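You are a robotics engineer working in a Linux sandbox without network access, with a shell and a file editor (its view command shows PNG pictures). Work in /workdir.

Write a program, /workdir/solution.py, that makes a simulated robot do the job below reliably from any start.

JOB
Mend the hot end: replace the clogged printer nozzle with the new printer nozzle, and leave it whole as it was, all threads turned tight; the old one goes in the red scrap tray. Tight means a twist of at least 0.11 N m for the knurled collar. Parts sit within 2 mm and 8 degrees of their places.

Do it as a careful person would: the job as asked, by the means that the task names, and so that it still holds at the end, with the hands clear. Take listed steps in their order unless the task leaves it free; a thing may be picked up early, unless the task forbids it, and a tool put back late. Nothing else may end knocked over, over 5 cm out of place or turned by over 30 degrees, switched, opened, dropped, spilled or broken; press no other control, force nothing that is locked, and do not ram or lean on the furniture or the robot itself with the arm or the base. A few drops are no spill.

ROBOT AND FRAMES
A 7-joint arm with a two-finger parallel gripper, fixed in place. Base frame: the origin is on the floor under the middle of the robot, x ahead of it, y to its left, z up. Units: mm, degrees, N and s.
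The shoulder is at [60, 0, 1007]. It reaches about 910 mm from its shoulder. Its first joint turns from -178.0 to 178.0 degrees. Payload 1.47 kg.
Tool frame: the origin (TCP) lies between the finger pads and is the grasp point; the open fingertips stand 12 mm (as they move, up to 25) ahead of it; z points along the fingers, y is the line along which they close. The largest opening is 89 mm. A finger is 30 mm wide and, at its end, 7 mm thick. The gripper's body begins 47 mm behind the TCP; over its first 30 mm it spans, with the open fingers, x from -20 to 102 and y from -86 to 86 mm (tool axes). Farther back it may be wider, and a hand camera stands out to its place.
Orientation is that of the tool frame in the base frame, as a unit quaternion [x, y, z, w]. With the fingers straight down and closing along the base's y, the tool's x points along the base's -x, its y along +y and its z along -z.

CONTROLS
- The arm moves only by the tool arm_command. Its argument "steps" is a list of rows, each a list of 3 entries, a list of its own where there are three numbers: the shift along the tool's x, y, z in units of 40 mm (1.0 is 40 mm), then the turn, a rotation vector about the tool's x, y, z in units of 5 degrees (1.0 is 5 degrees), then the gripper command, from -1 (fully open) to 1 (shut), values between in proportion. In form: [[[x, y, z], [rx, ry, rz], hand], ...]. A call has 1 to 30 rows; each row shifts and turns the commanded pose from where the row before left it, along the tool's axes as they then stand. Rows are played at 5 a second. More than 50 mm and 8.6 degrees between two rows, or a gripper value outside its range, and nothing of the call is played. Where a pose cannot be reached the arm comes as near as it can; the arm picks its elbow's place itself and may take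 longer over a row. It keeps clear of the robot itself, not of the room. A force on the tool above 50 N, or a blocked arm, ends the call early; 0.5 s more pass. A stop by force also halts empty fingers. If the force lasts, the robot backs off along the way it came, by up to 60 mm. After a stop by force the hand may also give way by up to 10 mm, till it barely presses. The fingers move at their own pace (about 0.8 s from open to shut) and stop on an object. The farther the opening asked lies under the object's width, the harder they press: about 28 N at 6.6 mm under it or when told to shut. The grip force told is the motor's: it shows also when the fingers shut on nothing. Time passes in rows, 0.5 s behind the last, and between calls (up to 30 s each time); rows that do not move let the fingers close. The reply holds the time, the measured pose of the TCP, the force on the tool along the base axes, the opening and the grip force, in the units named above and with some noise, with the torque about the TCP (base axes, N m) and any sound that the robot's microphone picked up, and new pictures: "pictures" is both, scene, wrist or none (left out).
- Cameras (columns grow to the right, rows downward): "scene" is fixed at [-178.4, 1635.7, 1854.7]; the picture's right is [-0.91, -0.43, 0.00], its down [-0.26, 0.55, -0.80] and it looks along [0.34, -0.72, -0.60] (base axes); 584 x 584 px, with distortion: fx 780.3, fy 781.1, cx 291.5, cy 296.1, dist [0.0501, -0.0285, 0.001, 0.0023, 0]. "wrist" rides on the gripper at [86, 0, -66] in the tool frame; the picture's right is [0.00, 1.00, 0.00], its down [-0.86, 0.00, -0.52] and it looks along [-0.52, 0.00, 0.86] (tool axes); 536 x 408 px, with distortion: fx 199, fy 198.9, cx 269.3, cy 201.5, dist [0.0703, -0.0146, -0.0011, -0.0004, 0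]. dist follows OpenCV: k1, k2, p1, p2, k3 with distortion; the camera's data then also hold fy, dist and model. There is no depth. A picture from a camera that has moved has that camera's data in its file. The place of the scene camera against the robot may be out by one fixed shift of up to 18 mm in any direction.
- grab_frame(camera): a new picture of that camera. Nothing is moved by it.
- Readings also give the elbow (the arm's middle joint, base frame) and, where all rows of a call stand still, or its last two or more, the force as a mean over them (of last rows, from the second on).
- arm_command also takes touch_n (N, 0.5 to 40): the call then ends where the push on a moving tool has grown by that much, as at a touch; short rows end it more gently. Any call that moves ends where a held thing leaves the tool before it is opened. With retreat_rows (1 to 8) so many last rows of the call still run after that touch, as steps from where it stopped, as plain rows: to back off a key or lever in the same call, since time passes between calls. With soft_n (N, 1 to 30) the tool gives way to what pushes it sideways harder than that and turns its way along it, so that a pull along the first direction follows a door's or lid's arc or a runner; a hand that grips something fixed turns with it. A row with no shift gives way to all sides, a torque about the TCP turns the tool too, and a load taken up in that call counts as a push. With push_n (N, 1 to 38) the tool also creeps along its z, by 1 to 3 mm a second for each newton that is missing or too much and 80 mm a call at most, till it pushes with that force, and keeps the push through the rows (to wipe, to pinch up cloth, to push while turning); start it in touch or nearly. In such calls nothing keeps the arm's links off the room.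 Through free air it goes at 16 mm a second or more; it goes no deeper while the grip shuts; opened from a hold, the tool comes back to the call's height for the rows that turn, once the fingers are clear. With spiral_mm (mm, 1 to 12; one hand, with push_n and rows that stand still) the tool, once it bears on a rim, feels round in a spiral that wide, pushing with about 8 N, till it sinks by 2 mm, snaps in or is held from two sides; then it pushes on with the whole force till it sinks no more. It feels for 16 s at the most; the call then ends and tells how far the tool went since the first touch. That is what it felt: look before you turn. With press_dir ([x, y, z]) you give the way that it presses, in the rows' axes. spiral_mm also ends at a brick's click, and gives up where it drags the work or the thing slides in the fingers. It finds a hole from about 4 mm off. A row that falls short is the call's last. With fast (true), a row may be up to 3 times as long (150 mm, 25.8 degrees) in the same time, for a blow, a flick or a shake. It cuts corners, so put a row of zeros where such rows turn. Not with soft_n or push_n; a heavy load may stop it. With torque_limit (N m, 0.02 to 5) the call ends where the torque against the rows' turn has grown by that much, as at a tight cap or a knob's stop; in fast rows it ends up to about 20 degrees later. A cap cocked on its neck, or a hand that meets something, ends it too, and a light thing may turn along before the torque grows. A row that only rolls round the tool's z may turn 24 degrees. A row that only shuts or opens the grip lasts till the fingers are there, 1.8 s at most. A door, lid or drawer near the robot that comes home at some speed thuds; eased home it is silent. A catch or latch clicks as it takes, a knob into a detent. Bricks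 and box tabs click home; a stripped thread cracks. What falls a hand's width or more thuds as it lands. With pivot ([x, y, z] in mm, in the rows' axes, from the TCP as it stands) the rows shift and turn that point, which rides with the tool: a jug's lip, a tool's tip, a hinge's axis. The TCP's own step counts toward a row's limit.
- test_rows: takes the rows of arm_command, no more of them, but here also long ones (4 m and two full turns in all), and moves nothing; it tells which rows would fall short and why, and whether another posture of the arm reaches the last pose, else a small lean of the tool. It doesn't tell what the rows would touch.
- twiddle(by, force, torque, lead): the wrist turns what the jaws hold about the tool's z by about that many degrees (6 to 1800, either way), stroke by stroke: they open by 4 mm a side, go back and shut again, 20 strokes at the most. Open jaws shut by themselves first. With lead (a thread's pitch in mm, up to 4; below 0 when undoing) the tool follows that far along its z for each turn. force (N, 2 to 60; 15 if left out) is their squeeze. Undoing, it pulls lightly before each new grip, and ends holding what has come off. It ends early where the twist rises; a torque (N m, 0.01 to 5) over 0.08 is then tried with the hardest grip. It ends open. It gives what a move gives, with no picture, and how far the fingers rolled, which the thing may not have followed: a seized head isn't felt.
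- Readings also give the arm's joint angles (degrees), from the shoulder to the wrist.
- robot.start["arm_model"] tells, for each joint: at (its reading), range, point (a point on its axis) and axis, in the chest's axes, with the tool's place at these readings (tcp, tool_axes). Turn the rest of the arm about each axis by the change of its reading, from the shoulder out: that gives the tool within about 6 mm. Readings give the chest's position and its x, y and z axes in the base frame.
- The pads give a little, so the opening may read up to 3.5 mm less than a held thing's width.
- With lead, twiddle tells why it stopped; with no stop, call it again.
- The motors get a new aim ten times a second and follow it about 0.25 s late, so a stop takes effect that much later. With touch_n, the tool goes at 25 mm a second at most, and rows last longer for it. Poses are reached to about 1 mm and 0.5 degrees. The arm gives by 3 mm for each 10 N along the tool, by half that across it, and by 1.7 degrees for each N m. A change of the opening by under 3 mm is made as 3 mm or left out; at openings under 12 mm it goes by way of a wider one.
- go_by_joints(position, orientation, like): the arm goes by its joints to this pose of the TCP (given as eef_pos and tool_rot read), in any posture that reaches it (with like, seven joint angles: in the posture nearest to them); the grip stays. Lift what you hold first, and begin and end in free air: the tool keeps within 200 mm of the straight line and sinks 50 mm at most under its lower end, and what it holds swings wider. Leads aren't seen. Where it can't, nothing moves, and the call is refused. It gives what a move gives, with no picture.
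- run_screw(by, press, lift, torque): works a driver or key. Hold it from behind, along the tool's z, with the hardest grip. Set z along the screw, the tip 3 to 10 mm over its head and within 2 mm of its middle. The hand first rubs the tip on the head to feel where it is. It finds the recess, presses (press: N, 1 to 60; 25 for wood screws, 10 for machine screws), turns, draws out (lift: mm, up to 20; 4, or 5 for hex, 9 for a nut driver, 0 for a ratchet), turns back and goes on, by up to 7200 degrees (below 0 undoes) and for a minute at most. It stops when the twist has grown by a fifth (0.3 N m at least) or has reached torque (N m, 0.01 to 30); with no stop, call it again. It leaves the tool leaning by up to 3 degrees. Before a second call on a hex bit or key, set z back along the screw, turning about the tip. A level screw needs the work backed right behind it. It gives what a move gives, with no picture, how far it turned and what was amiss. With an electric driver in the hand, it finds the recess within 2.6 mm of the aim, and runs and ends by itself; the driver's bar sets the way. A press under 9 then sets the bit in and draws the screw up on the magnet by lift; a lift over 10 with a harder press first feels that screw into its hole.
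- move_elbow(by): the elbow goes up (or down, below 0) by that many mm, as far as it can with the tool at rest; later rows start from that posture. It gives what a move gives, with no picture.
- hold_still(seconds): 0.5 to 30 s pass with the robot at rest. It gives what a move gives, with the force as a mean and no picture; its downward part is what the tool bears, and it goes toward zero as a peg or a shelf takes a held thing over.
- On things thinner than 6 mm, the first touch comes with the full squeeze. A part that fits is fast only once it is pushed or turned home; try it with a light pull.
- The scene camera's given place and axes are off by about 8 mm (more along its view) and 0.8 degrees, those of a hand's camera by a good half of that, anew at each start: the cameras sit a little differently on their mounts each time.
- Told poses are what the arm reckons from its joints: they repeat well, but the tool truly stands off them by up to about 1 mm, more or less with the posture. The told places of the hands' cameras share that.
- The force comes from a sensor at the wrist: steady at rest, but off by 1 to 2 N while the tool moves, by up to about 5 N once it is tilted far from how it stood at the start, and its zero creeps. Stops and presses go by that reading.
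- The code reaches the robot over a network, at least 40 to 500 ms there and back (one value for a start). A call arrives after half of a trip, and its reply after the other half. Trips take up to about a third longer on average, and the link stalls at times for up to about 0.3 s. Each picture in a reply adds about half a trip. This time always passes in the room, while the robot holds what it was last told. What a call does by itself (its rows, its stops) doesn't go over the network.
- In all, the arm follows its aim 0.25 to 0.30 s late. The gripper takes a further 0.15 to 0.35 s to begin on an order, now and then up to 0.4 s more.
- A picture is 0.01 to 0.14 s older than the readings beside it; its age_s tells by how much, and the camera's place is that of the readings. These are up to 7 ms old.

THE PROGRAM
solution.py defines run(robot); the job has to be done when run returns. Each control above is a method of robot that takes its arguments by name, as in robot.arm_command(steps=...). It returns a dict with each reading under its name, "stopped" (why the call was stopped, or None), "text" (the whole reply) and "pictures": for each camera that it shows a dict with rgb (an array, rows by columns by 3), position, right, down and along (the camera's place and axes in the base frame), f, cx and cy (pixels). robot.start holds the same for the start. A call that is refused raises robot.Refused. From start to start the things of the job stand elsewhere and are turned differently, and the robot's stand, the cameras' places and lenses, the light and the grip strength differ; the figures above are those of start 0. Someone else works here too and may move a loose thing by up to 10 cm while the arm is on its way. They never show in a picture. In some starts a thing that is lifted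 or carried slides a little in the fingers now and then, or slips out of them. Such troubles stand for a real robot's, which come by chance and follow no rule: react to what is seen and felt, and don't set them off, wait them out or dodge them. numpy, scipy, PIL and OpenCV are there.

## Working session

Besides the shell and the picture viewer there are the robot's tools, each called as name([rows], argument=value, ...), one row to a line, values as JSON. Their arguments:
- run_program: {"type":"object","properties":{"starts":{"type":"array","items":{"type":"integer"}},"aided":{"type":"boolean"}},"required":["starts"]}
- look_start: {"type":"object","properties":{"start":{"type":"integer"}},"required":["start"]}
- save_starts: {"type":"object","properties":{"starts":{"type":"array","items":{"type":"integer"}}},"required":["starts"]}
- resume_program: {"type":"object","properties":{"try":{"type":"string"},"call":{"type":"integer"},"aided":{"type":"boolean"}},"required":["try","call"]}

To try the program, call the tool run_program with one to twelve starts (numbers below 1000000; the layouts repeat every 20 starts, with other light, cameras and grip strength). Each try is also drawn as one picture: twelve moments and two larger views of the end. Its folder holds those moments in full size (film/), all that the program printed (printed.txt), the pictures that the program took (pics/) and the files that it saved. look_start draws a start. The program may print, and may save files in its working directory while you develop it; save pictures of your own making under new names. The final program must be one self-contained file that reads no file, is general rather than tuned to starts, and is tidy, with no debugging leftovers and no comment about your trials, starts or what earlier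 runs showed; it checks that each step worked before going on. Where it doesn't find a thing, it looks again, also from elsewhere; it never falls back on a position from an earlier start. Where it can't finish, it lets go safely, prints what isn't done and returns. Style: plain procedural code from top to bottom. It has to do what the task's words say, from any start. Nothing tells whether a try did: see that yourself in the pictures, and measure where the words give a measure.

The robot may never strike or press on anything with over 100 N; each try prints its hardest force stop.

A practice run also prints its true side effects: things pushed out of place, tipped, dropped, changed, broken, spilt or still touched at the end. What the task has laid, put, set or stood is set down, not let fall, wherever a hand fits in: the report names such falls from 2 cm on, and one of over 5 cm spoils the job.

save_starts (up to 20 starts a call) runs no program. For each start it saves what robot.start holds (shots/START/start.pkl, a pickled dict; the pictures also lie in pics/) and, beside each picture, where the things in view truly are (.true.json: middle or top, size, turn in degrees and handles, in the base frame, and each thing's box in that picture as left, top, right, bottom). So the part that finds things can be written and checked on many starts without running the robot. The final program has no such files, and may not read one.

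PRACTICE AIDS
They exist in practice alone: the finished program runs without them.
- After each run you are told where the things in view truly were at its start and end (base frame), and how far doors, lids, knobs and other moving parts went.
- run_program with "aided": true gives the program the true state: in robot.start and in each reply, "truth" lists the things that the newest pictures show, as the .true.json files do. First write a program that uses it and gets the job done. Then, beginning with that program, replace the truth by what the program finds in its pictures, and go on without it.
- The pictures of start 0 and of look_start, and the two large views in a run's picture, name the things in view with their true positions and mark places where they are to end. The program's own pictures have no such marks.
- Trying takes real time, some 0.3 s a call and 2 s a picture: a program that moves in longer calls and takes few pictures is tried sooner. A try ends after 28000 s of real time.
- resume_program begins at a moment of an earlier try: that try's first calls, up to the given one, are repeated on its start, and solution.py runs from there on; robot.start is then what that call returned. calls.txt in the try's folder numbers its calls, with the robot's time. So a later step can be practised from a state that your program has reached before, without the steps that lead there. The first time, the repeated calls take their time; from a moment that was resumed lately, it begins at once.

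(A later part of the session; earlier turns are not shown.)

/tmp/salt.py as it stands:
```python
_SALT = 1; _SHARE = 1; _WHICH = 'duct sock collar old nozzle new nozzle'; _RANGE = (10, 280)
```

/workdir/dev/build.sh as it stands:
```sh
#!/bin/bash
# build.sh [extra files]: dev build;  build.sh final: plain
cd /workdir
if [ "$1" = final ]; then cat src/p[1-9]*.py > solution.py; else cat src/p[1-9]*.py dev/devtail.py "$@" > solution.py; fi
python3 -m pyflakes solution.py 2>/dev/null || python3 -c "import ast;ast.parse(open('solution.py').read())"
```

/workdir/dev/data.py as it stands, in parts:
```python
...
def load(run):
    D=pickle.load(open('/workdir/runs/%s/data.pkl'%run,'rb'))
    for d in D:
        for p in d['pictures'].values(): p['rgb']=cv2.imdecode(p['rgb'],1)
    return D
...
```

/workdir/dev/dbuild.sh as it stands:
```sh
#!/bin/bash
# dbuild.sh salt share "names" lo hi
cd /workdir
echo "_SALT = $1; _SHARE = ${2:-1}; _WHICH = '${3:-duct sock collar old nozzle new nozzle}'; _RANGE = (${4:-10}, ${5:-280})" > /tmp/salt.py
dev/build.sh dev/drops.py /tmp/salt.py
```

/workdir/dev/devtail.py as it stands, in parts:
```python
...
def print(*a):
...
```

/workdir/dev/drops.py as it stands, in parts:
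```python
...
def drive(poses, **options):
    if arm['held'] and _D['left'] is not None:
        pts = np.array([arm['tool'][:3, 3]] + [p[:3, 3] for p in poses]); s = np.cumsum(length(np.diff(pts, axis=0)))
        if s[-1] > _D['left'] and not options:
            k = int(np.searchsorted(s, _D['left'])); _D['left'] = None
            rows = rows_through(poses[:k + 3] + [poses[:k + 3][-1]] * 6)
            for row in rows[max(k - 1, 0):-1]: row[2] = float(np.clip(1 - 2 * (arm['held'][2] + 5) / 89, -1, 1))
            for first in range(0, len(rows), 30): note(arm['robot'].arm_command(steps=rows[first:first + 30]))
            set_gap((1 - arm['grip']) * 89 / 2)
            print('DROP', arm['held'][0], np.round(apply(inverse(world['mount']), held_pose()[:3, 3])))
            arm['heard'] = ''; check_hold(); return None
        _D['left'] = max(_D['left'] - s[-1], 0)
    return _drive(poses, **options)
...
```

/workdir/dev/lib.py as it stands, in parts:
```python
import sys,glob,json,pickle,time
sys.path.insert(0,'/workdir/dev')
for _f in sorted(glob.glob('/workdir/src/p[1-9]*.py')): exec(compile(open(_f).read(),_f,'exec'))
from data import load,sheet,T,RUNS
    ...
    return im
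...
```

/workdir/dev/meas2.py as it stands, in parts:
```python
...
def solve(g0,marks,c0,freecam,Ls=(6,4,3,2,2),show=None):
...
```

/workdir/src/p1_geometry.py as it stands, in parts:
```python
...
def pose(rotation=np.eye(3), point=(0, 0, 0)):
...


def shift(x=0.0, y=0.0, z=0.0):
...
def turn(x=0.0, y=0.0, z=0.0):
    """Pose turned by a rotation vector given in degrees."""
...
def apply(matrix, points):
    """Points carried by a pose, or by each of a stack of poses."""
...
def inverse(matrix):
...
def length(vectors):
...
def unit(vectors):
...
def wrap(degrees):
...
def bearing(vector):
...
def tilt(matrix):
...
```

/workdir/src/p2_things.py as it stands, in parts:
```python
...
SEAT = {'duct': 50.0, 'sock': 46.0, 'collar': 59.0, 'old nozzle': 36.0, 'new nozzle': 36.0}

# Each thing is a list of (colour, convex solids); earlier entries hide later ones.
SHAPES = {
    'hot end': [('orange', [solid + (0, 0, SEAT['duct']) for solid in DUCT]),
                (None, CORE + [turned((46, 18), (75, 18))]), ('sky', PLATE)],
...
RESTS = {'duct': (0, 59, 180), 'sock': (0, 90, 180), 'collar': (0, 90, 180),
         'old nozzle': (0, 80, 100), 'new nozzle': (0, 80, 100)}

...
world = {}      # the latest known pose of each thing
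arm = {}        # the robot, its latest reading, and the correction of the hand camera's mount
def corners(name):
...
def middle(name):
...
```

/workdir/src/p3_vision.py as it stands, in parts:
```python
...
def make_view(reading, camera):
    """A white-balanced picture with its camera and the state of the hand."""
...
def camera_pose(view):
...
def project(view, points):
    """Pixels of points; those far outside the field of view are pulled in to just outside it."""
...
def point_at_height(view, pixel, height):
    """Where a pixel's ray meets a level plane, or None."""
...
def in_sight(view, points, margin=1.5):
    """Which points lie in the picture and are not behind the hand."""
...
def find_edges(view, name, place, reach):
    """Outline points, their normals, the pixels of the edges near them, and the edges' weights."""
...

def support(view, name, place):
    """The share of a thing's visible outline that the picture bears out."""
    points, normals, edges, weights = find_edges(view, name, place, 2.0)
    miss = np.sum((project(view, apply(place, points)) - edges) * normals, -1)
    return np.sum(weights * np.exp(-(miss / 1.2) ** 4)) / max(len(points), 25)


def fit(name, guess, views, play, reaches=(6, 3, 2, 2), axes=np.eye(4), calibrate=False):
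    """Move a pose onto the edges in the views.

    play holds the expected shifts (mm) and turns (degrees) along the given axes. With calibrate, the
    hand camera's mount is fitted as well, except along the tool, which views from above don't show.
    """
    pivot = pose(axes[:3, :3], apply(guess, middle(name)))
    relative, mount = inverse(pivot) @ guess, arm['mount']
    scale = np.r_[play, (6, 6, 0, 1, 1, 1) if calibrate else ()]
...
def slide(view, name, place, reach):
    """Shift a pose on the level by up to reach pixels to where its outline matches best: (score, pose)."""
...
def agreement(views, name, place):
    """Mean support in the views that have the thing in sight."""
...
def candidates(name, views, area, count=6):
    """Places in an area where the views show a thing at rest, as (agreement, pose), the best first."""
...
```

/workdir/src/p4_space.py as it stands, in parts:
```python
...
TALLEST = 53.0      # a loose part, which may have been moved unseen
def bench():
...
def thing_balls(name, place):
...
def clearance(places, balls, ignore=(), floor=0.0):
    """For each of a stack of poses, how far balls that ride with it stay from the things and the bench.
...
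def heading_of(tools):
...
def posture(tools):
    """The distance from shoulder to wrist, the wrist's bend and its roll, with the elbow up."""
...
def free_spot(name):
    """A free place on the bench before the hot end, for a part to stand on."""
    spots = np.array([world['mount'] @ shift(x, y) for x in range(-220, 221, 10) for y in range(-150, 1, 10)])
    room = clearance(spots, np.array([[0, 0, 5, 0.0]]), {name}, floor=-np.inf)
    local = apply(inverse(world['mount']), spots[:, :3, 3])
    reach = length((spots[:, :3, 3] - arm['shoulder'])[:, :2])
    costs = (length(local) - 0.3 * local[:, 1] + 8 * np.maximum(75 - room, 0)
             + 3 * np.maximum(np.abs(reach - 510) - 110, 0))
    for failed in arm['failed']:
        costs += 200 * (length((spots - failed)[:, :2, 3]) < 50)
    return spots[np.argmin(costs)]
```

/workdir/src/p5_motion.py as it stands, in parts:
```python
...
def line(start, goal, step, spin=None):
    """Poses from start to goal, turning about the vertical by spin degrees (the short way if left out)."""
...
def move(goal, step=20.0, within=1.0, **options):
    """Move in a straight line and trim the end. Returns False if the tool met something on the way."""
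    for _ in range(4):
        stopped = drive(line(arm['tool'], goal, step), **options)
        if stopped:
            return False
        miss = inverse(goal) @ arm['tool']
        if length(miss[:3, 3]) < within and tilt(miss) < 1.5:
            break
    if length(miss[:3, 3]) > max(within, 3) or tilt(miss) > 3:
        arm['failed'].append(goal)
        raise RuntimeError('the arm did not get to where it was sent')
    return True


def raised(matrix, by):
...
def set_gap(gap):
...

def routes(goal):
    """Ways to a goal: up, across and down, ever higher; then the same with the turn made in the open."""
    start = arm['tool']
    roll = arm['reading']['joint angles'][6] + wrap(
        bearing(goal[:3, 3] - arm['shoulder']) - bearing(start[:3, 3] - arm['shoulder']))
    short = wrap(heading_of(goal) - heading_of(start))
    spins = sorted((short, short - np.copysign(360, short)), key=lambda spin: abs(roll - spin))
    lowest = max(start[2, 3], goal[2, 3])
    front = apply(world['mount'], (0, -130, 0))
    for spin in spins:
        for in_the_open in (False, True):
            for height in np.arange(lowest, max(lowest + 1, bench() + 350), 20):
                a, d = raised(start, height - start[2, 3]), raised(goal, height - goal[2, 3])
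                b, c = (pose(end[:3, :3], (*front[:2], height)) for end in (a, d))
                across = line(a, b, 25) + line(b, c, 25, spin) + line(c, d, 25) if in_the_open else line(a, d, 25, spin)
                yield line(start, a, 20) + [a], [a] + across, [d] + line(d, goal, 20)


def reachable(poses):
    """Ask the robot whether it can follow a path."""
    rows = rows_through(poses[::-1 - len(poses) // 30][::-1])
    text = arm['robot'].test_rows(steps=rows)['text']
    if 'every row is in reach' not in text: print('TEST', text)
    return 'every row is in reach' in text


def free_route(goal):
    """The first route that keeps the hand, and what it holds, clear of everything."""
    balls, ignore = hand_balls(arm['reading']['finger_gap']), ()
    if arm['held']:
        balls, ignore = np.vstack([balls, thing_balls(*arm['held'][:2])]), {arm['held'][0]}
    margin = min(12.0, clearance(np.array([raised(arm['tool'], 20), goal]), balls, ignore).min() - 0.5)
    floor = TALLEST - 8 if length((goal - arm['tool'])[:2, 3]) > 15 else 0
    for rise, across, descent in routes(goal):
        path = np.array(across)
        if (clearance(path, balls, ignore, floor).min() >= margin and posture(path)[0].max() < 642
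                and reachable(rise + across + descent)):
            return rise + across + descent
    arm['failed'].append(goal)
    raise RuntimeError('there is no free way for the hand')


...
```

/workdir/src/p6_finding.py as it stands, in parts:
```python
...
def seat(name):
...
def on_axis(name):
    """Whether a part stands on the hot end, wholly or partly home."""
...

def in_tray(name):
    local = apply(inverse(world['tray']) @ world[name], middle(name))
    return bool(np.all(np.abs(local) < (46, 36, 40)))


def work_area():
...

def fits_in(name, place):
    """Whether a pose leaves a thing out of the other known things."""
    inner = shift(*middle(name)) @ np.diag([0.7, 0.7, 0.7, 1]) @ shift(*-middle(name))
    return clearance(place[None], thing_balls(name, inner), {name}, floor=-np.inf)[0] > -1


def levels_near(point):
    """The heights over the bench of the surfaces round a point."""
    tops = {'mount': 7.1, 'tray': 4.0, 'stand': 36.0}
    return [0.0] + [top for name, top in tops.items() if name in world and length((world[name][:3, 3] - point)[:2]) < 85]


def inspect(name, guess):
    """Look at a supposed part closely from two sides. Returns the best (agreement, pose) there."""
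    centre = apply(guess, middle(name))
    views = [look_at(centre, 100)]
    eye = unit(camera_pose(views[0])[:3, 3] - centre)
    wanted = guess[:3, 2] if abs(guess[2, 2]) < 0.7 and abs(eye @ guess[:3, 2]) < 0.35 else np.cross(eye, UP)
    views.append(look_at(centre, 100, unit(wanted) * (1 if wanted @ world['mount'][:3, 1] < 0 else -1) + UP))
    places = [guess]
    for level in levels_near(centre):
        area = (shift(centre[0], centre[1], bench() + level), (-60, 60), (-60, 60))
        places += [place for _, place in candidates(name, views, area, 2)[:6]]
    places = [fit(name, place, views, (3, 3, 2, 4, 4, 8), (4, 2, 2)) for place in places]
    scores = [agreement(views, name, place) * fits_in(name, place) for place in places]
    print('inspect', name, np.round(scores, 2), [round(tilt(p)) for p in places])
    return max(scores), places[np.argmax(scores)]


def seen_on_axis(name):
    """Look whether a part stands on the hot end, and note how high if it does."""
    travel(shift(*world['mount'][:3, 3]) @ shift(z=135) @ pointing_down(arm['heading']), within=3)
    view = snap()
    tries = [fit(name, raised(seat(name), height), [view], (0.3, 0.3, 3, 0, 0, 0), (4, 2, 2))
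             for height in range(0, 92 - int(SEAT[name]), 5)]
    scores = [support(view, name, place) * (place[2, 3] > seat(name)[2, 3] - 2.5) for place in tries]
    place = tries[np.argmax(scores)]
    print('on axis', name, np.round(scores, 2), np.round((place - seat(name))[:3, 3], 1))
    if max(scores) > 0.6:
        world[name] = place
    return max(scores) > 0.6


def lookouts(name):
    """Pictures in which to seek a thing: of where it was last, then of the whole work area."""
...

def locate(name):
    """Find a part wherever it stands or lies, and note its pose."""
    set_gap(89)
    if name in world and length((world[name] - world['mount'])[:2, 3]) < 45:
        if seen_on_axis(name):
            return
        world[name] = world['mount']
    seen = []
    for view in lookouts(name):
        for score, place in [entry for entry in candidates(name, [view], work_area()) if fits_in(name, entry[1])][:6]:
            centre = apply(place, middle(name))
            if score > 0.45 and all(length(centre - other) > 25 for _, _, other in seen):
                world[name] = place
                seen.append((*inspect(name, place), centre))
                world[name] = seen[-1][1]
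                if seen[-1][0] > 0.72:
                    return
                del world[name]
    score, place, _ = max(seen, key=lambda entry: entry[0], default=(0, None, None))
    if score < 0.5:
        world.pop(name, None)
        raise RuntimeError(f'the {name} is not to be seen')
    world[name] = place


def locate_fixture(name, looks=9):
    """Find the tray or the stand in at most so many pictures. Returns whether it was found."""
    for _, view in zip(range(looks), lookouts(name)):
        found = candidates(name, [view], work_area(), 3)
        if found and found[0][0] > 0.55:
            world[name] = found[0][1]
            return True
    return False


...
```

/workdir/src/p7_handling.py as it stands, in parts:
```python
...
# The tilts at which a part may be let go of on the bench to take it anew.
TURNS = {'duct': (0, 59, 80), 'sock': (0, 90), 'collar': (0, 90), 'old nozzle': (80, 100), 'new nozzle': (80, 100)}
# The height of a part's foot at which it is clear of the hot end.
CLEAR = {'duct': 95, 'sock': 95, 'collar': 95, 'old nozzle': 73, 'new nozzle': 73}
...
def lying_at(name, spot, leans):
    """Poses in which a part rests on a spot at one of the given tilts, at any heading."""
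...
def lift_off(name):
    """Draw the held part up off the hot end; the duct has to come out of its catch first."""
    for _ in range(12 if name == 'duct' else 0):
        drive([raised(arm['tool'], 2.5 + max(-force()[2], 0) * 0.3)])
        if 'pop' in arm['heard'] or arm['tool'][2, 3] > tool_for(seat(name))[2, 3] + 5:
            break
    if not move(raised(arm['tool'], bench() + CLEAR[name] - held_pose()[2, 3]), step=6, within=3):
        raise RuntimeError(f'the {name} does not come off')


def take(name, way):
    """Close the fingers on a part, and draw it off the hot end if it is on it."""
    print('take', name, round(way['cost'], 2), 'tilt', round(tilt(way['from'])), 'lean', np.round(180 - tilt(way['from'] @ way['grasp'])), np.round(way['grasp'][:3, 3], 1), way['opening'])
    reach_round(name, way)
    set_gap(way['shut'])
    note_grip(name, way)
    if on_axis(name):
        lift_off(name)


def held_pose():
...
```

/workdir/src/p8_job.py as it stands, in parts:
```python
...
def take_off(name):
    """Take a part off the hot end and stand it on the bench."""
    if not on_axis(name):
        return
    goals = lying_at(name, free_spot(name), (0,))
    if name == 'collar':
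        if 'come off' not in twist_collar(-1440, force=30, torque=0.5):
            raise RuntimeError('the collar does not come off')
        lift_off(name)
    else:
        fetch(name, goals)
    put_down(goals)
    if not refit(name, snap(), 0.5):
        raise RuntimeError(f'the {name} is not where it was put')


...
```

View /workdir/dev/m.png

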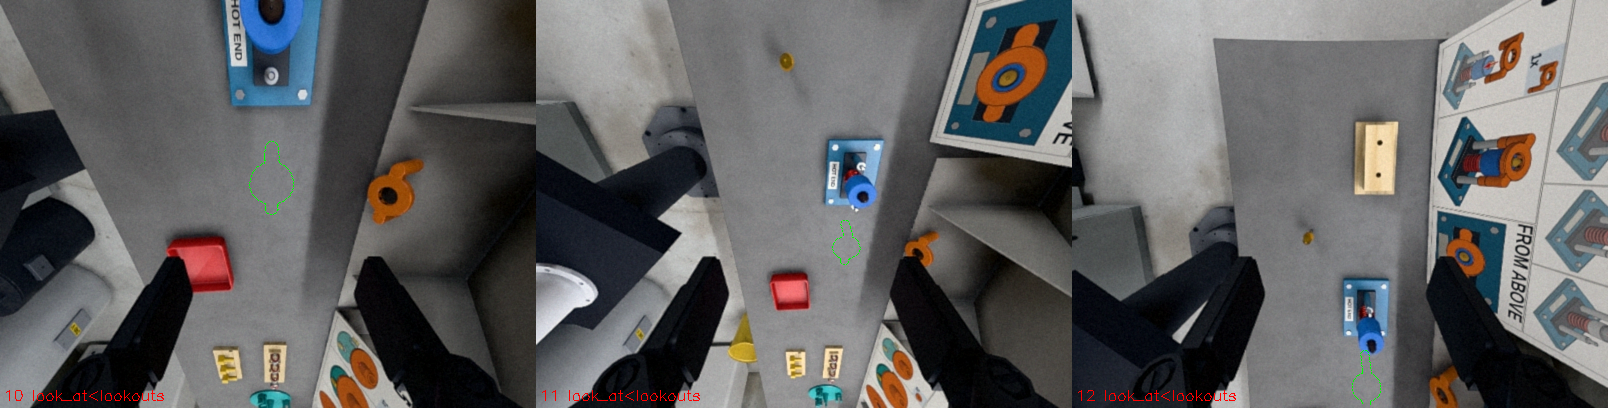

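```bash
cd /workdir/dev; cat > u5.py <<'E'
from lib import *
for r in ['017_start0','017_start1','017_start4','015_start3','015_start6','015_start10','013_start8']:
    D=load(r); H=D[-1]['world']['mount']; out={}
    for d in D:
        for t in d['truth']:
            if 'leaflet' in t['name'] and 'turn' not in t['name'] and 'centre' in t: out[t['name'][:7]]=(np.round(apply(inverse(H),t['centre'])).tolist(),t['size'],round(wrap(t['yaw']-bearing(H[:3,0]))))
    print(r,out)
D=load('017_start1')
def back(i,px,z):
    d=D[i]; arm['mount']=d['mount']; H=d['world']['mount']; v=make_view(d,'wrist')
    return apply(inverse(H),point_at_height(v,np.array(px,float),H[2,3]+z))
print('fin tip',back(10,(411,106),3),back(11,(931-536,211),3),'foot corner',back(11,(938-536,158),3),'fin/board',back(11,(1062-536,212),3),back(10,(467,307),3),back(11,(1003-536,318),3))
E
python3 u5.py
```

```text
017_start0 {'hot end': ([-233.0, 171.0, 120.0], [360.0, 178.0, 239.0], -2), 'control': ([186.0, 221.0, 133.0], [420.0, 193.0, 265.0], 180)}
017_start1 {'control': ([185.0, 221.0, 133.0], [420.0, 193.0, 265.0], 180), 'hot end': ([-234.0, 186.0, 120.0], [360.0, 178.0, 239.0], 2)}
017_start4 {'control': ([184.0, 222.0, 133.0], [420.0, 193.0, 265.0], -180), 'hot end': ([-223.0, 256.0, 120.0], [360.0, 178.0, 239.0], -1)}
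015_start3 {'control': ([184.0, 221.0, 132.0], [420.0, 193.0, 265.0], -180), 'hot end': ([-229.0, 239.0, 119.0], [360.0, 178.0, 239.0], -2)}
015_start6 {'control': ([186.0, 221.0, 132.0], [420.0, 193.0, 265.0], 180), 'hot end': ([-236.0, 229.0, 119.0], [360.0, 178.0, 239.0], 1)}
015_start10 {'control': ([184.0, 222.0, 133.0], [420.0, 193.0, 265.0], -180), 'hot end': ([-239.0, 189.0, 120.0], [360.0, 178.0, 239.0], 1)}
013_start8 {'hot end': ([-229.0, 186.0, 119.0], [360.0, 178.0, 239.0], 0), 'control': ([185.0, 222.0, 132.0], [420.0, 193.0, 265.0], -180)}
fin tip [ 58.2  140.08   3.  ] [ 69.44 147.     3.  ] foot corner [-25.49 126.64   3.  ] fin/board [ 70.92 358.76   3.  ] [389.96 351.89   3.  ] [378.69 409.32   3.  ]
```

View /workdir/start0/pics/000_scene.png

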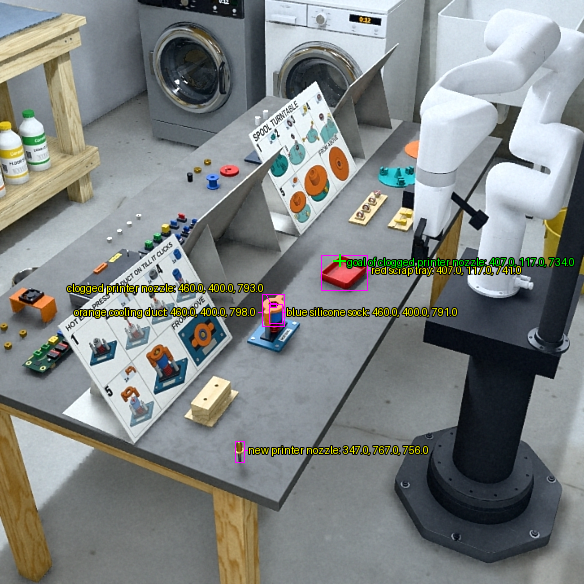

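```bash
cd /workdir; cat > dev/ed.py <<'E'
def sub(p, a, b):
    p='/workdir/src/'+p; s=open(p).read(); assert s.count(a)==1, (p,a,s.count(a)); open(p,'w').write(s.replace(a,b))
def between(p, a, b, new):
    p='/workdir/src/'+p; s=open(p).read(); i=s.index(a); j=s.index(b,i) if b else len(s); open(p,'w').write(s[:i]+new+s[j:])
P1,P2,P3,P4,P5,P6,P7,P8='p1_geometry.py p2_things.py p3_vision.py p4_space.py p5_motion.py p6_finding.py p7_handling.py p8_job.py'.split()
E
cd dev; python3 - <<'E'
from ed import *
sub(P2,"'old nozzle': (0, 80, 100), 'new nozzle': (0, 80, 100)}","'old nozzle': (0, 80, 98), 'new nozzle': (0, 80, 98)}")
sub(P7,"'old nozzle': (80, 100), 'new nozzle': (80, 100)}","'old nozzle': (98, 80), 'new nozzle': (98, 80)}")
between(P3,'def support(','def fit(','''def support(view, name, place):
    """The share of a thing's visible outline that the picture bears out, all directions counting alike."""
    points, normals, edges, weights = find_edges(view, name, place, 2.0)
    miss = np.sum((project(view, apply(place, points)) - edges) * normals, -1)
    direction = np.int32(np.rint(bearing(normals) / 30)) % 12
    shares = 1 / (np.bincount(direction, minlength=12)[direction] + len(points) / 12)
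    return np.sum(shares * weights * np.exp(-(miss / 1.2) ** 4)) / max(shares.sum(), 1e-9) * min(len(points) / 25, 1)


''')
s=open('../src/'+P3).read()+'''def odd_poses(name, views, centre):
    """Poses at any tilt, such as of a part that leans on something, in which some views show it near a point."""
    eyes = np.array([camera_pose(view)[:3, 3] for view in views])
    tries = []
    for lean in range(0, 181, 20):
        for heading in np.linspace(0, 360, int(1 + 17 * np.sin(np.radians(lean))), endpoint=False):
            for spin in range(0, 180, 20 if name == 'duct' else 180):
                place = shift(*centre) @ turn(z=heading) @ turn(x=lean) @ turn(z=spin) @ shift(*-middle(name))
                scores, places = zip(*(slide(view, name, place, 24) for view in views))
                rays = unit(apply(np.array(places), [middle(name)])[:, 0] - eyes)
                across = np.eye(3) - rays[:, :, None] * rays[:, None] + 1e-3 * np.eye(3)
                meeting = np.linalg.solve(across.sum(0), np.einsum('nij,nj->i', across, eyes - centre))
                tries.append((sum(scores), shift(*meeting) @ place))
    tries.sort(key=lambda entry: -entry[0])
    return [fit(name, place, views, (8, 8, 8, 15, 15, 15), (8, 6, 4, 3, 2, 2)) for _, place in tries[:10]]


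'''
open('../src/'+P3,'w').write(s)
sub(P4,"costs = (length(local) - 0.3 * local[:, 1] +","costs = (length(local) + 0.5 * np.abs(local[:, 1] + 50) +")
between(P5,'def routes(','def reachable(','''def routes(goal):
    """Ways to a goal: up, across and down, ever higher; then the same with the turn made in the open."""
    start = arm['tool']
    roll = arm['reading']['joint angles'][6] + wrap(
        bearing(goal[:3, 3] - arm['shoulder']) - bearing(start[:3, 3] - arm['shoulder']))
    short = wrap(heading_of(goal) - heading_of(start))
    front = apply(world['mount'], (0, -130, 0))
    for spin in sorted((short, short - np.copysign(360, short)), key=lambda spin: abs(roll - spin)):
        for in_the_open in (False, True):
            for height in np.arange(min(start[2, 3], goal[2, 3]), bench() + 400, 10):
                a, d = (raised(end, max(height - end[2, 3], 0)) for end in (start, goal))
                b, c = (pose(end[:3, :3], (*front[:2], end[2, 3])) for end in (a, d))
                across = line(a, b, 25) + line(b, c, 25, spin) + line(c, d, 25) if in_the_open else line(a, d, 25, spin)
                yield line(start, a, 20), [a] + across, [d] + line(d, goal, 20)


''')
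between(P5,'    margin = min(12.0',"    arm['failed'].append(goal)\n    raise RuntimeError('there is no free",'''    floor = TALLEST - 8 if length((goal - arm['tool'])[:2, 3]) > 15 else 0
    for margin in (10, 4, 0):
        for rise, across, descent in routes(goal):
            path = np.array(across)
            if (posture(path)[0].max() < 642 and clearance(path, balls, ignore, floor).min() > margin
                    and reachable(rise + across + descent)):
                return rise + across + descent
''')
between(P6,'def in_tray(','def in_tray(','''def on_hot_end(name):
    """Whether a part is up on the hot end, straight or not."""
    local = apply(inverse(world['mount']) @ world[name], middle(name))
    return length(local[:2]) < 45 and local[2] > 40


def outermost(name):
    """Whether the hot end has nothing on it that belongs over a part, or in its place."""
    return not any(other != name and other in world and on_axis(other) and LAYER[other] >= LAYER[name] for other in SEAT)


''')
sub(P2,"\n\n# Each thing is a list","\nLAYER = {'duct': 3, 'sock': 2, 'collar': 1, 'old nozzle': 0, 'new nozzle': 0}\n\n# Each thing is a list")
between(P6,'def fits_in(','def levels_near(','''def plausibility(name, place):
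    """Nought for a pose inside a fixed thing, less than one inside a loose thing, which may have moved."""
    inner = shift(*middle(name)) @ np.diag([0.7, 0.7, 0.7, 1]) @ shift(*-middle(name))
    loose = {other for other in SEAT if other == name or (other in world and not on_axis(other))}
    if on_hot_end(name, place):
        return 1.0 * outermost(name)
    free = [clearance(place[None], thing_balls(name, inner), ignore, floor=-np.inf)[0] > -1
            for ignore in (loose | {'tray'}, {name})]
    return 0.9 * free[0] + 0.1 * free[1]


''')
sub(P6,'''def on_hot_end(name):
    """Whether a part is up on the hot end, straight or not."""
    local = apply(inverse(world['mount']) @ world[name], middle(name))''','''def on_hot_end(name, place):
    """Whether a part at a place is up on the hot end, straight or not."""
    local = apply(inverse(world['mount']) @ place, middle(name))''')
between(P6,"    places = [fit(name, place, views, (3, 3, 2, 4, 4, 8)","def seen_on_axis",'''    places = [fit(name, place, views, (3, 3, 2, 4, 4, 8), (4, 2, 2)) for place in places]
    scores = [agreement(views, name, place) * plausibility(name, place) for place in places]
    if max(scores) < 0.85:
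        odd = odd_poses(name, views, centre)
        places += odd
        scores += [agreement(views, name, place) * plausibility(name, place) - 0.08 for place in odd]
    print('inspect', name, np.round(apply(inverse(world['mount']), centre)), [(round(float(scores[i]), 2), round(tilt(places[i])), int(i)) for i in np.argsort(scores)[::-1][:4]])
    return max(scores), places[np.argmax(scores)]


''')
between(P6,'def locate(name)','def locate_fixture','''def suspects(name):
    """Poses that are worth a close look: what the lookouts show, and the top of the hot end."""
    for view in lookouts(name):
        found = [(score * plausibility(name, place), place) for score, place in candidates(name, [view], work_area())]
        yield from [place for score, place in sorted(found, key=lambda entry: -entry[0])[:6] if score > 0.45]
        if outermost(name):
            yield raised(world['mount'], 80) @ shift(*-middle(name))


def locate(name):
    """Find a part wherever it stands or lies, and note its pose."""
    set_gap(89)
    if outermost(name) and seen_on_axis(name):
        return
    seen = []
    for place in suspects(name):
        centre = apply(place, middle(name))
        if all(length(centre - other) > 25 for _, _, other in seen):
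            world[name] = place
            try:
                seen.append((*inspect(name, place), centre))
            except RuntimeError:
                seen.append((0, place, centre))
            del world[name]
            if seen[-1][0] > 0.72:
                break
    world.pop(name, None)
    score, place, _ = max(seen, key=lambda entry: entry[0], default=(0, None, None))
    if score < 0.5:
        raise RuntimeError(f'the {name} is not to be seen')
    world[name] = place


''')
sub(P7,"""    for _ in range(12 if name == 'duct' else 0):""","""    for _ in range(12 if name == 'duct' and on_axis(name) else 0):""")
sub(P7,"""    if not move(raised(arm['tool'], bench() + CLEAR[name] - held_pose()[2, 3]), step=6, within=3):""","""    foot = apply(held_pose(), corners(name))[:, 2].min()
    if not move(raised(arm['tool'], max(bench() + CLEAR[name] - foot, 5)), step=6, within=3):""")
sub(P7,"""    if on_axis(name):
        lift_off(name)""","""    if on_hot_end(name, world[name]):
        lift_off(name)""")
sub(P8,"""    if not on_axis(name):
        return
    goals = lying_at(name, free_spot(name), (0,))
    if name == 'collar':""","""    if not on_hot_end(name, world[name]):
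        return
    goals = lying_at(name, free_spot(name), (0,))
    if name == 'collar' and on_axis(name):""")
E
cat > u6.py <<'E'
from lib import *
def setup(d):
    arm['mount']=d['mount']; world.clear(); world.update(d['world'])
D=load('017_start4'); setup(D[111]); H=world['mount']
views=[make_view(D[i],'wrist') for i in (110,111)]
t=time.time(); ps=odd_poses('sock',views,apply(H,(0,0,80))); print(time.time()-t)
for p in ps: print(round(agreement(views,'sock',p),2), apply(inverse(H)@p,middle('sock')), round(tilt(p)))
views=[make_view(D[i],'wrist') for i in (18,19)]; setup(D[18]); 
for nm,c in(('duct',(83,-128,16)),('collar',(-37,-100,8))):
  t=time.time(); ps=odd_poses(nm,views,apply(H,c)+(5,5,5)); print(time.time()-t)
  for p in ps[:6]: print(round(agreement(views,nm,p),2), apply(inverse(H)@p,middle(nm)), round(tilt(p)))
D=load('017_start0')
for i in range(21,len(D)):
    d=D[i]; setup(d)
    if 'inspect' in d['tag'] and i>len(D)-14 and 'old nozzle' in world: print(i, round(support(make_view(d,'wrist'),'old nozzle',world['old nozzle']),2),end='; ')
E
python3 u6.py
```

```text
1.3371424674987793
0.1 [-41.12  -4.17 144.36] 60
0.13 [-37.58  -4.06 140.74] 44
0.22 [-27.6   -1.33 123.81] 43
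0.19 [-31.19  -2.6  131.58] 127
0.1 [-34.19  -3.42 132.72] 83
0.13 [-37.32  -3.45 135.22] 92
0.1 [-36.85  -3.37 135.28] 104
0.12 [-39.92  -4.3  142.11] 60
0.17 [-31.96   0.7  135.32] 119
0.11 [-41.8   -4.52 144.68] 119
18.21475601196289
0.92 [  83.48 -127.37   15.13] 59
0.92 [  83.5  -127.34   15.09] 59
0.55 [  86.39 -125.34   11.88] 65
0.33 [  92.01 -124.96    2.67] 39
0.92 [  83.51 -127.34   15.09] 59
0.26 [  81.78 -128.51    8.88] 124
1.3368048667907715
0.95 [-36.77 -99.51   5.89] 0
0.94 [-36.79 -99.51   5.9 ] 0
0.95 [-36.77 -99.52   5.9 ] 0
0.69 [ -33.73 -100.23    3.28] 19
0.94 [-36.78 -99.55   5.92] 0
0.54 [ -34.42 -101.04   11.73] 48
41 0.13; 42 0.14; 45 0.5; 46 0.42; 48 0.19; 49 0.16; 51 0.4; 52 0.41; 
```

```bash
cd /workdir/dev; cat t6.py; timeout 550 python3 t6.py
```

```text
from lib import *
for s in range(20):
    d=pickle.load(open('/workdir/shots/%d/start.pkl'%s,'rb'))
    tr=json.load(open('/workdir/shots/%d/pics/000_scene.true.json'%s))['things']
    t=next(x for x in tr if 'duct' in x['name'])
    line='%2d'%s
    for cam in ('scene','wrist'):
        v=make_view(d,cam); 
        if cam=='wrist': arm['mount']=inverse(v['tool'])@v['told']
        arm.setdefault('mount',np.eye(4))
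        t0=time.time()
        c=candidates('hot end',[v],(shift(60,0,730),(-850,850),(-850,850)),14)
        good=[(a,p) for a,p in c if length(p[:2,3]-t['centre'][:2])<45]; bad=[a for a,p in c if length(p[:2,3]-t['centre'][:2])>=45]
        line+=' | %s true %s  false %.2f %.1fs'%(cam,'%.2f e%4.1f y%5.1f'%(good[0][0],length(good[0][1][:2,3]-t['centre'][:2]),wrap(2*(bearing(good[0][1][:3,0])-t['yaw']))/2) if good else '      none       ',max(bad+[0]),time.time()-t0)
    print(line)
 0 | scene true 0.97 e37.4 y -0.4  false 0.34 3.5s | wrist true 0.93 e 2.9 y  1.1  false 0.24 1.2s
 1 | scene true 0.83 e24.7 y -0.2  false 0.34 2.3s | wrist true 0.63 e13.0 y -0.6  false 0.39 1.2s
 2 | scene true 0.91 e15.1 y  0.9  false 0.27 1.6s | wrist true 0.11 e38.8 y-89.1  false 0.29 0.8s
 3 | scene true 0.89 e14.3 y  0.3  false 0.38 3.2s | wrist true 0.65 e 6.9 y  4.1  false 0.36 1.5s
 4 | scene true 0.95 e12.7 y -1.2  false 0.38 2.8s | wrist true 0.29 e15.1 y -0.2  false 0.26 1.7s
 5 | scene true 0.95 e15.3 y  0.2  false 0.32 2.6s | wrist true 0.93 e 5.7 y -0.1  false 0.33 1.5s
 6 | scene true 0.95 e27.5 y -0.2  false 0.30 3.7s | wrist true 0.94 e 5.0 y  0.0  false 0.30 1.4s
 7 | scene true 0.25 e12.7 y 29.7  false 0.35 4.2s | wrist true 0.77 e 4.4 y  0.2  false 0.32 2.7s
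 8 | scene true 0.83 e18.0 y -0.7  false 0.33 3.1s | wrist true 0.93 e 7.0 y  0.0  false 0.37 2.9s
 9 | scene true 0.81 e30.6 y  0.4  false 0.41 2.4s | wrist true       none         false 0.29 1.6s
10 | scene true 0.83 e 3.5 y  0.6  false 0.33 2.7s | wrist true       none         false 0.29 0.7s
11 | scene true 0.64 e14.8 y -1.6  false 0.37 3.0s | wrist true 0.93 e 3.7 y  1.1  false 0.34 1.3s
12 | scene true 0.76 e15.1 y  1.2  false 0.36 2.9s | wrist true 0.74 e 4.8 y  0.2  false 0.20 1.0s
13 | scene true 0.89 e19.4 y  0.0  false 0.40 1.5s | wrist true 0.93 e 3.7 y  0.2  false 0.31 1.3s
14 | scene true 0.79 e12.5 y -0.0  false 0.31 2.3s | wrist true 0.92 e 7.7 y -0.2  false 0.31 1.9s
15 | scene true 0.75 e 9.7 y  0.2  false 0.36 2.5s | wrist true 0.95 e 2.8 y  0.0  false 0.27 1.5s
16 | scene true 0.70 e 5.7 y -0.5  false 0.31 2.6s | wrist true 0.94 e 6.1 y  0.1  false 0.28 3.3s
17 | scene true 0.86 e38.2 y -0.3  false 0.37 2.4s | wrist true       none         false 0.00 0.1s
18 | scene true 0.89 e10.4 y -0.1  false 0.34 1.7s | wrist true 0.93 e 6.8 y  1.0  false 0.21 0.5s
19 | scene true 0.80 e18.3 y -0.3  false 0.38 3.5s | wrist true 0.86 e 1.7 y  0.1  false 0.24 2.4s
```

```bash
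cd /workdir/dev; cat > u7.py <<'E'
from lib import *
from collections import defaultdict
R=defaultdict(list)
for r in ['015_start3','015_start6','015_start10','013_start8']:
    D=load(r)
    for k,d in enumerate(D):
        arm['mount']=d['mount']; world.clear(); world.update(d['world']); v=make_view(d,'wrist'); tag=d['tag'].split('<')[0]
        if tag=='find_hot_end': arm['mount']=D[7]['mount']; R['hot end'].append(support(v,'hot end',D[7]['world']['mount'])); continue
        for n,p in world.items():
            if n=='mount' or (d['held'] and d['held'][0]==n) or in_sight(v,apply(p,corners(n))).mean()<.8: continue
            if length(apply(p,middle(n))-camera_pose(v)[:3,3])>(420 if n in('tray','stand') else 200): continue
            if n in SEAT and on_axis(n) and not (outermost(n) and tag=='seen_on_axis'): continue
            if tag in ('look_at',) and n in SEAT: continue
            q=fit(n,p,[v],(2,2,1,0,0,3),(4,2,2)); R[n+(' axis' if n in SEAT and on_axis(n) else '')].append(support(v,n,q))
        if tag=='seen_on_axis':
            for n in SEAT:
                if n in world and not on_axis(n) and outermost(n):
                    tries = [fit(n, raised(seat(n), h), [v], (0.3, 0.3, 3, 0, 0, 0), (4, 2, 2)) for h in range(0, 92 - int(SEAT[n]), 5)]
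                    R[n+' absent'].append(max(support(v,n,p)*(p[2,3]>seat(n)[2,3]-2.5) for p in tries))
for n in sorted(R): print(n,len(R[n]),np.percentile(R[n],[0,10,50,100]))
E
python3 u7.py
```

```text
collar 15 [0.66 0.68 0.9  0.96]
collar absent 3 [0.44 0.44 0.45 0.47]
collar axis 6 [0.71 0.73 0.79 0.84]
duct 13 [0.05 0.91 0.97 0.99]
duct absent 12 [0.08 0.1  0.2  0.32]
duct axis 6 [0.97 0.97 0.98 0.99]
hot end 24 [0.91 0.94 0.96 0.98]
new nozzle 18 [0.16 0.27 0.86 1.  ]
new nozzle axis 3 [0.78 0.78 0.78 0.82]
sock 11 [0.96 0.96 0.98 1.  ]
sock absent 9 [0.25 0.26 0.27 0.3 ]
sock axis 3 [0.84 0.84 0.84 0.89]
stand 7 [0.52 0.64 0.77 0.96]
tray 21 [0.71 0.75 0.83 0.96]
```

```bash
cd /workdir; python3 - <<'E'
s=open('dev/drops.py').read()
s=s.replace("_D['left'] = None\n            rows","_D['left'] = None; at = poses[k] @ arm['held'][1]\n            rows").replace("apply(inverse(world['mount']), held_pose()[:3, 3])","apply(inverse(world['mount']), at[:3, 3])")
open('dev/drops.py','w').write(s)
E
dev/dbuild.sh 2
```

```text
(no output)
```

run_program(starts=[2,5,9,11,13], aided=true)

```text
start 2: the program ran to its end; ended at 1163 s after 435 calls; force stops 0; side effects: he clogged was dropped, not set down; picture: runs/018_start2/film.png
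truly, at the start (base frame, mm): new printer nozzle middle [36.0, 774.0, 756.0], turned -121.0 degrees; blue silicone sock middle [43.0, 679.0, 791.0], turned -45.0 degrees; orange cooling duct middle [43.0, 679.0, 798.0], turned -45.0 degrees; clogged printer nozzle middle [43.0, 679.0, 793.0], turned -45.0 degrees; red scrap tray top [214.0, 480.0, 734.0], turned -43.0 degrees; red scrap tray middle [214.0, 480.0, 741.0], turned -43.0 degrees; control unit leaflet middle [330.0, 704.0, 863.0], turned 135.0 degrees; skate bearing middle [440.0, 295.0, 750.0], turned -101.0 degrees; yellow axle pin middle [378.0, 203.0, 745.0], turned -45.0 degrees; skate bearing middle [472.0, 263.0, 750.0], turned -101.0 degrees
truly, at the end (base frame, mm): new printer nozzle middle [36.0, 774.0, 756.0], turned -121.0 degrees; blue silicone sock middle [-69.0, 629.0, 744.0], turned -49.0 degrees; knurled collar middle [130.0, 595.0, 736.0], turned 21.0 degrees; orange cooling duct middle [48.0, 536.0, 746.0], turned 48.0 degrees; clogged printer nozzle middle [81.0, 696.0, 741.0], turned -4.0 degrees; red scrap tray top [214.0, 480.0, 734.0], turned -43.0 degrees; nozzle stand middle [-134.0, 870.0, 748.0], turned -45.0 degrees; hot end leaflet middle [39.0, 1008.0, 850.0], turned -48.0 degrees; control unit leaflet middle [330.0, 704.0, 863.0], turned 135.0 degrees; red scrap tray middle [214.0, 480.0, 741.0], turned -43.0 degrees; power supply middle [347.0, 983.0, 758.0], turned 135.0 degrees

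start 5: the program ran to its end; ended at 1408 s after 573 calls; force stops 0; side effects: he clogged was dropped, not set down; picture: runs/018_start5/film.png
truly, at the start (base frame, mm): new printer nozzle middle [576.0, 496.0, 756.0], turned 75.0 degrees; blue silicone sock middle [573.0, 361.0, 791.0], turned -45.0 degrees; orange cooling duct middle [573.0, 361.0, 798.0], turned -45.0 degrees; clogged printer nozzle middle [573.0, 361.0, 793.0], turned -45.0 degrees; red scrap tray top [689.0, 210.0, 734.0], turned -76.0 degrees; nozzle stand middle [396.0, 551.0, 748.0], turned -45.0 degrees
truly, at the end (base frame, mm): new printer nozzle middle [576.0, 496.0, 756.0], turned 75.0 degrees; blue silicone sock middle [489.0, 275.0, 744.0], turned -44.0 degrees; knurled collar middle [556.0, 213.0, 736.0], turned 135.0 degrees; orange cooling duct middle [448.0, 451.0, 746.0], turned -44.0 degrees; clogged printer nozzle middle [654.0, 239.0, 748.0], turned 39.0 degrees; red scrap tray top [689.0, 210.0, 734.0], turned -76.0 degrees; red scrap tray middle [689.0, 210.0, 741.0], turned -76.0 degrees; yellow axle pin middle [908.0, -116.0, 745.0], turned -45.0 degrees; skate bearing middle [970.0, -23.0, 750.0], turned -101.0 degrees; yellow axle pin middle [941.0, -148.0, 745.0], turned -45.0 degrees; pin board middle [940.0, -149.0, 736.0], turned -45.0 degrees; skate bearing middle [1003.0, -55.0, 750.0], turned -101.0 degrees; yellow axle pin middle [973.0, -181.0, 745.0], turned -45.0 degrees; bearing stand middle [1018.0, -71.0, 741.0], turned -45.0 degrees; skate bearing middle [1035.0, -88.0, 750.0], turned -102.0 degrees; control unit leaflet middle [860.0, 386.0, 863.0], turned 135.0 degrees

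start 9: the program ran to its end; ended at 2174 s after 977 calls; force stops 0; side effects: none; picture: runs/018_start9/film.png
truly, at the start (base frame, mm): new printer nozzle middle [78.0, 427.0, 756.0], turned -32.0 degrees; blue silicone sock middle [149.0, 573.0, 791.0], turned -45.0 degrees; orange cooling duct middle [149.0, 573.0, 798.0], turned -45.0 degrees; clogged printer nozzle middle [149.0, 573.0, 793.0], turned -45.0 degrees; red scrap tray top [254.0, 327.0, 734.0], turned -17.0 degrees; skate bearing middle [546.0, 189.0, 750.0], turned -101.0 degrees; yellow axle pin middle [484.0, 96.0, 745.0], turned -45.0 degrees; red scrap tray middle [254.0, 327.0, 741.0], turned -17.0 degrees; skate bearing middle [578.0, 157.0, 750.0], turned -101.0 degrees; yellow axle pin middle [517.0, 64.0, 745.0], turned -45.0 degrees; pin board middle [516.0, 64.0, 736.0], turned -45.0 degrees; bearing stand middle [594.0, 141.0, 741.0], turned -45.0 degrees; skate bearing middle [611.0, 124.0, 750.0], turned -102.0 degrees; yellow axle pin middle [549.0, 31.0, 745.0], turned -45.0 degrees; skate bearing middle [642.0, 93.0, 751.0], turned -45.0 degrees; turntable leaflet middle [738.0, 292.0, 863.0], turned -45.0 degrees
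truly, at the end (base frame, mm): new printer nozzle middle [261.0, 460.0, 738.0], turned -134.0 degrees; blue silicone sock middle [15.0, 646.0, 748.0], turned -124.0 degrees; knurled collar middle [32.0, 528.0, 736.0], turned -45.0 degrees; orange cooling duct middle [148.0, 495.0, 746.0], turned -37.0 degrees; clogged printer nozzle middle [252.0, 325.0, 760.0], turned -62.0 degrees; red scrap tray top [254.0, 327.0, 734.0], turned -17.0 degrees; red scrap tray middle [254.0, 327.0, 741.0], turned -17.0 degrees; control unit leaflet middle [436.0, 598.0, 863.0], turned 135.0 degrees; hot end leaflet middle [116.0, 858.0, 850.0], turned -44.0 degrees; nozzle stand middle [-28.0, 764.0, 748.0], turned -45.0 degrees; stepper driver middle [561.0, 725.0, 749.0], turned 135.0 degrees; stepper driver middle [592.0, 694.0, 749.0], turned 135.0 degrees; skate bearing middle [546.0, 189.0, 750.0], turned -101.0 degrees; stepper driver middle [623.0, 662.0, 749.0], turned 135.0 degrees

start 11: the program ran to its end; ended at 515 s after 230 calls; force stops 0; side effects: none; picture: runs/018_start11/film.png
truly, at the start (base frame, mm): new printer nozzle middle [499.0, 439.0, 756.0], turned 0.0 degrees; blue silicone sock middle [460.0, 350.0, 791.0], turned -90.0 degrees; orange cooling duct middle [460.0, 350.0, 798.0], turned -90.0 degrees; clogged printer nozzle middle [460.0, 350.0, 793.0], turned -90.0 degrees; red scrap tray top [343.0, 160.0, 734.0], turned -59.0 degrees
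truly, at the end (base frame, mm): new printer nozzle middle [499.0, 439.0, 756.0], turned 0.0 degrees; blue silicone sock middle [460.0, 350.0, 791.0], turned -90.0 degrees; orange cooling duct middle [653.0, 334.0, 749.0], turned -119.0 degrees; clogged printer nozzle middle [460.0, 350.0, 793.0], turned -90.0 degrees; red scrap tray top [343.0, 160.0, 734.0], turned -59.0 degrees; red scrap tray middle [343.0, 160.0, 741.0], turned -59.0 degrees; yellow axle pin middle [361.0, -224.0, 745.0], turned -90.0 degrees; control unit leaflet middle [681.0, 165.0, 863.0], turned 90.0 degrees; yellow axle pin middle [361.0, -270.0, 745.0], turned -90.0 degrees; pin board middle [360.0, -270.0, 736.0], turned -90.0 degrees; bearing stand middle [470.0, -270.0, 741.0], turned -90.0 degrees; yellow axle pin middle [361.0, -316.0, 745.0], turned -90.0 degrees

start 13: the program ran to its end; ended at 1120 s after 483 calls; force stops 0; side effects: none; picture: runs/018_start13/film.png
truly, at the start (base frame, mm): new printer nozzle middle [177.0, 678.0, 756.0], turned 14.0 degrees; blue silicone sock middle [290.0, 573.0, 791.0], turned -45.0 degrees; orange cooling duct middle [290.0, 573.0, 798.0], turned -45.0 degrees; clogged printer nozzle middle [290.0, 573.0, 793.0], turned -45.0 degrees; red scrap tray top [449.0, 390.0, 734.0], turned -37.0 degrees; red scrap tray middle [449.0, 390.0, 741.0], turned -37.0 degrees; control unit leaflet middle [577.0, 598.0, 863.0], turned 135.0 degrees
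truly, at the end (base frame, mm): new printer nozzle middle [290.0, 689.0, 739.0], turned -153.0 degrees; blue silicone sock middle [318.0, 429.0, 744.0], turned -45.0 degrees; knurled collar middle [168.0, 617.0, 737.0], turned -55.0 degrees; orange cooling duct middle [206.0, 487.0, 748.0], turned -45.0 degrees; clogged printer nozzle middle [417.0, 418.0, 751.0], turned -115.0 degrees; nozzle stand middle [113.0, 764.0, 748.0], turned -45.0 degrees; hot end leaflet middle [271.0, 877.0, 850.0], turned -43.0 degrees; red scrap tray middle [448.0, 391.0, 741.0], turned -37.0 degrees; control unit leaflet middle [577.0, 598.0, 863.0], turned 135.0 degrees
```

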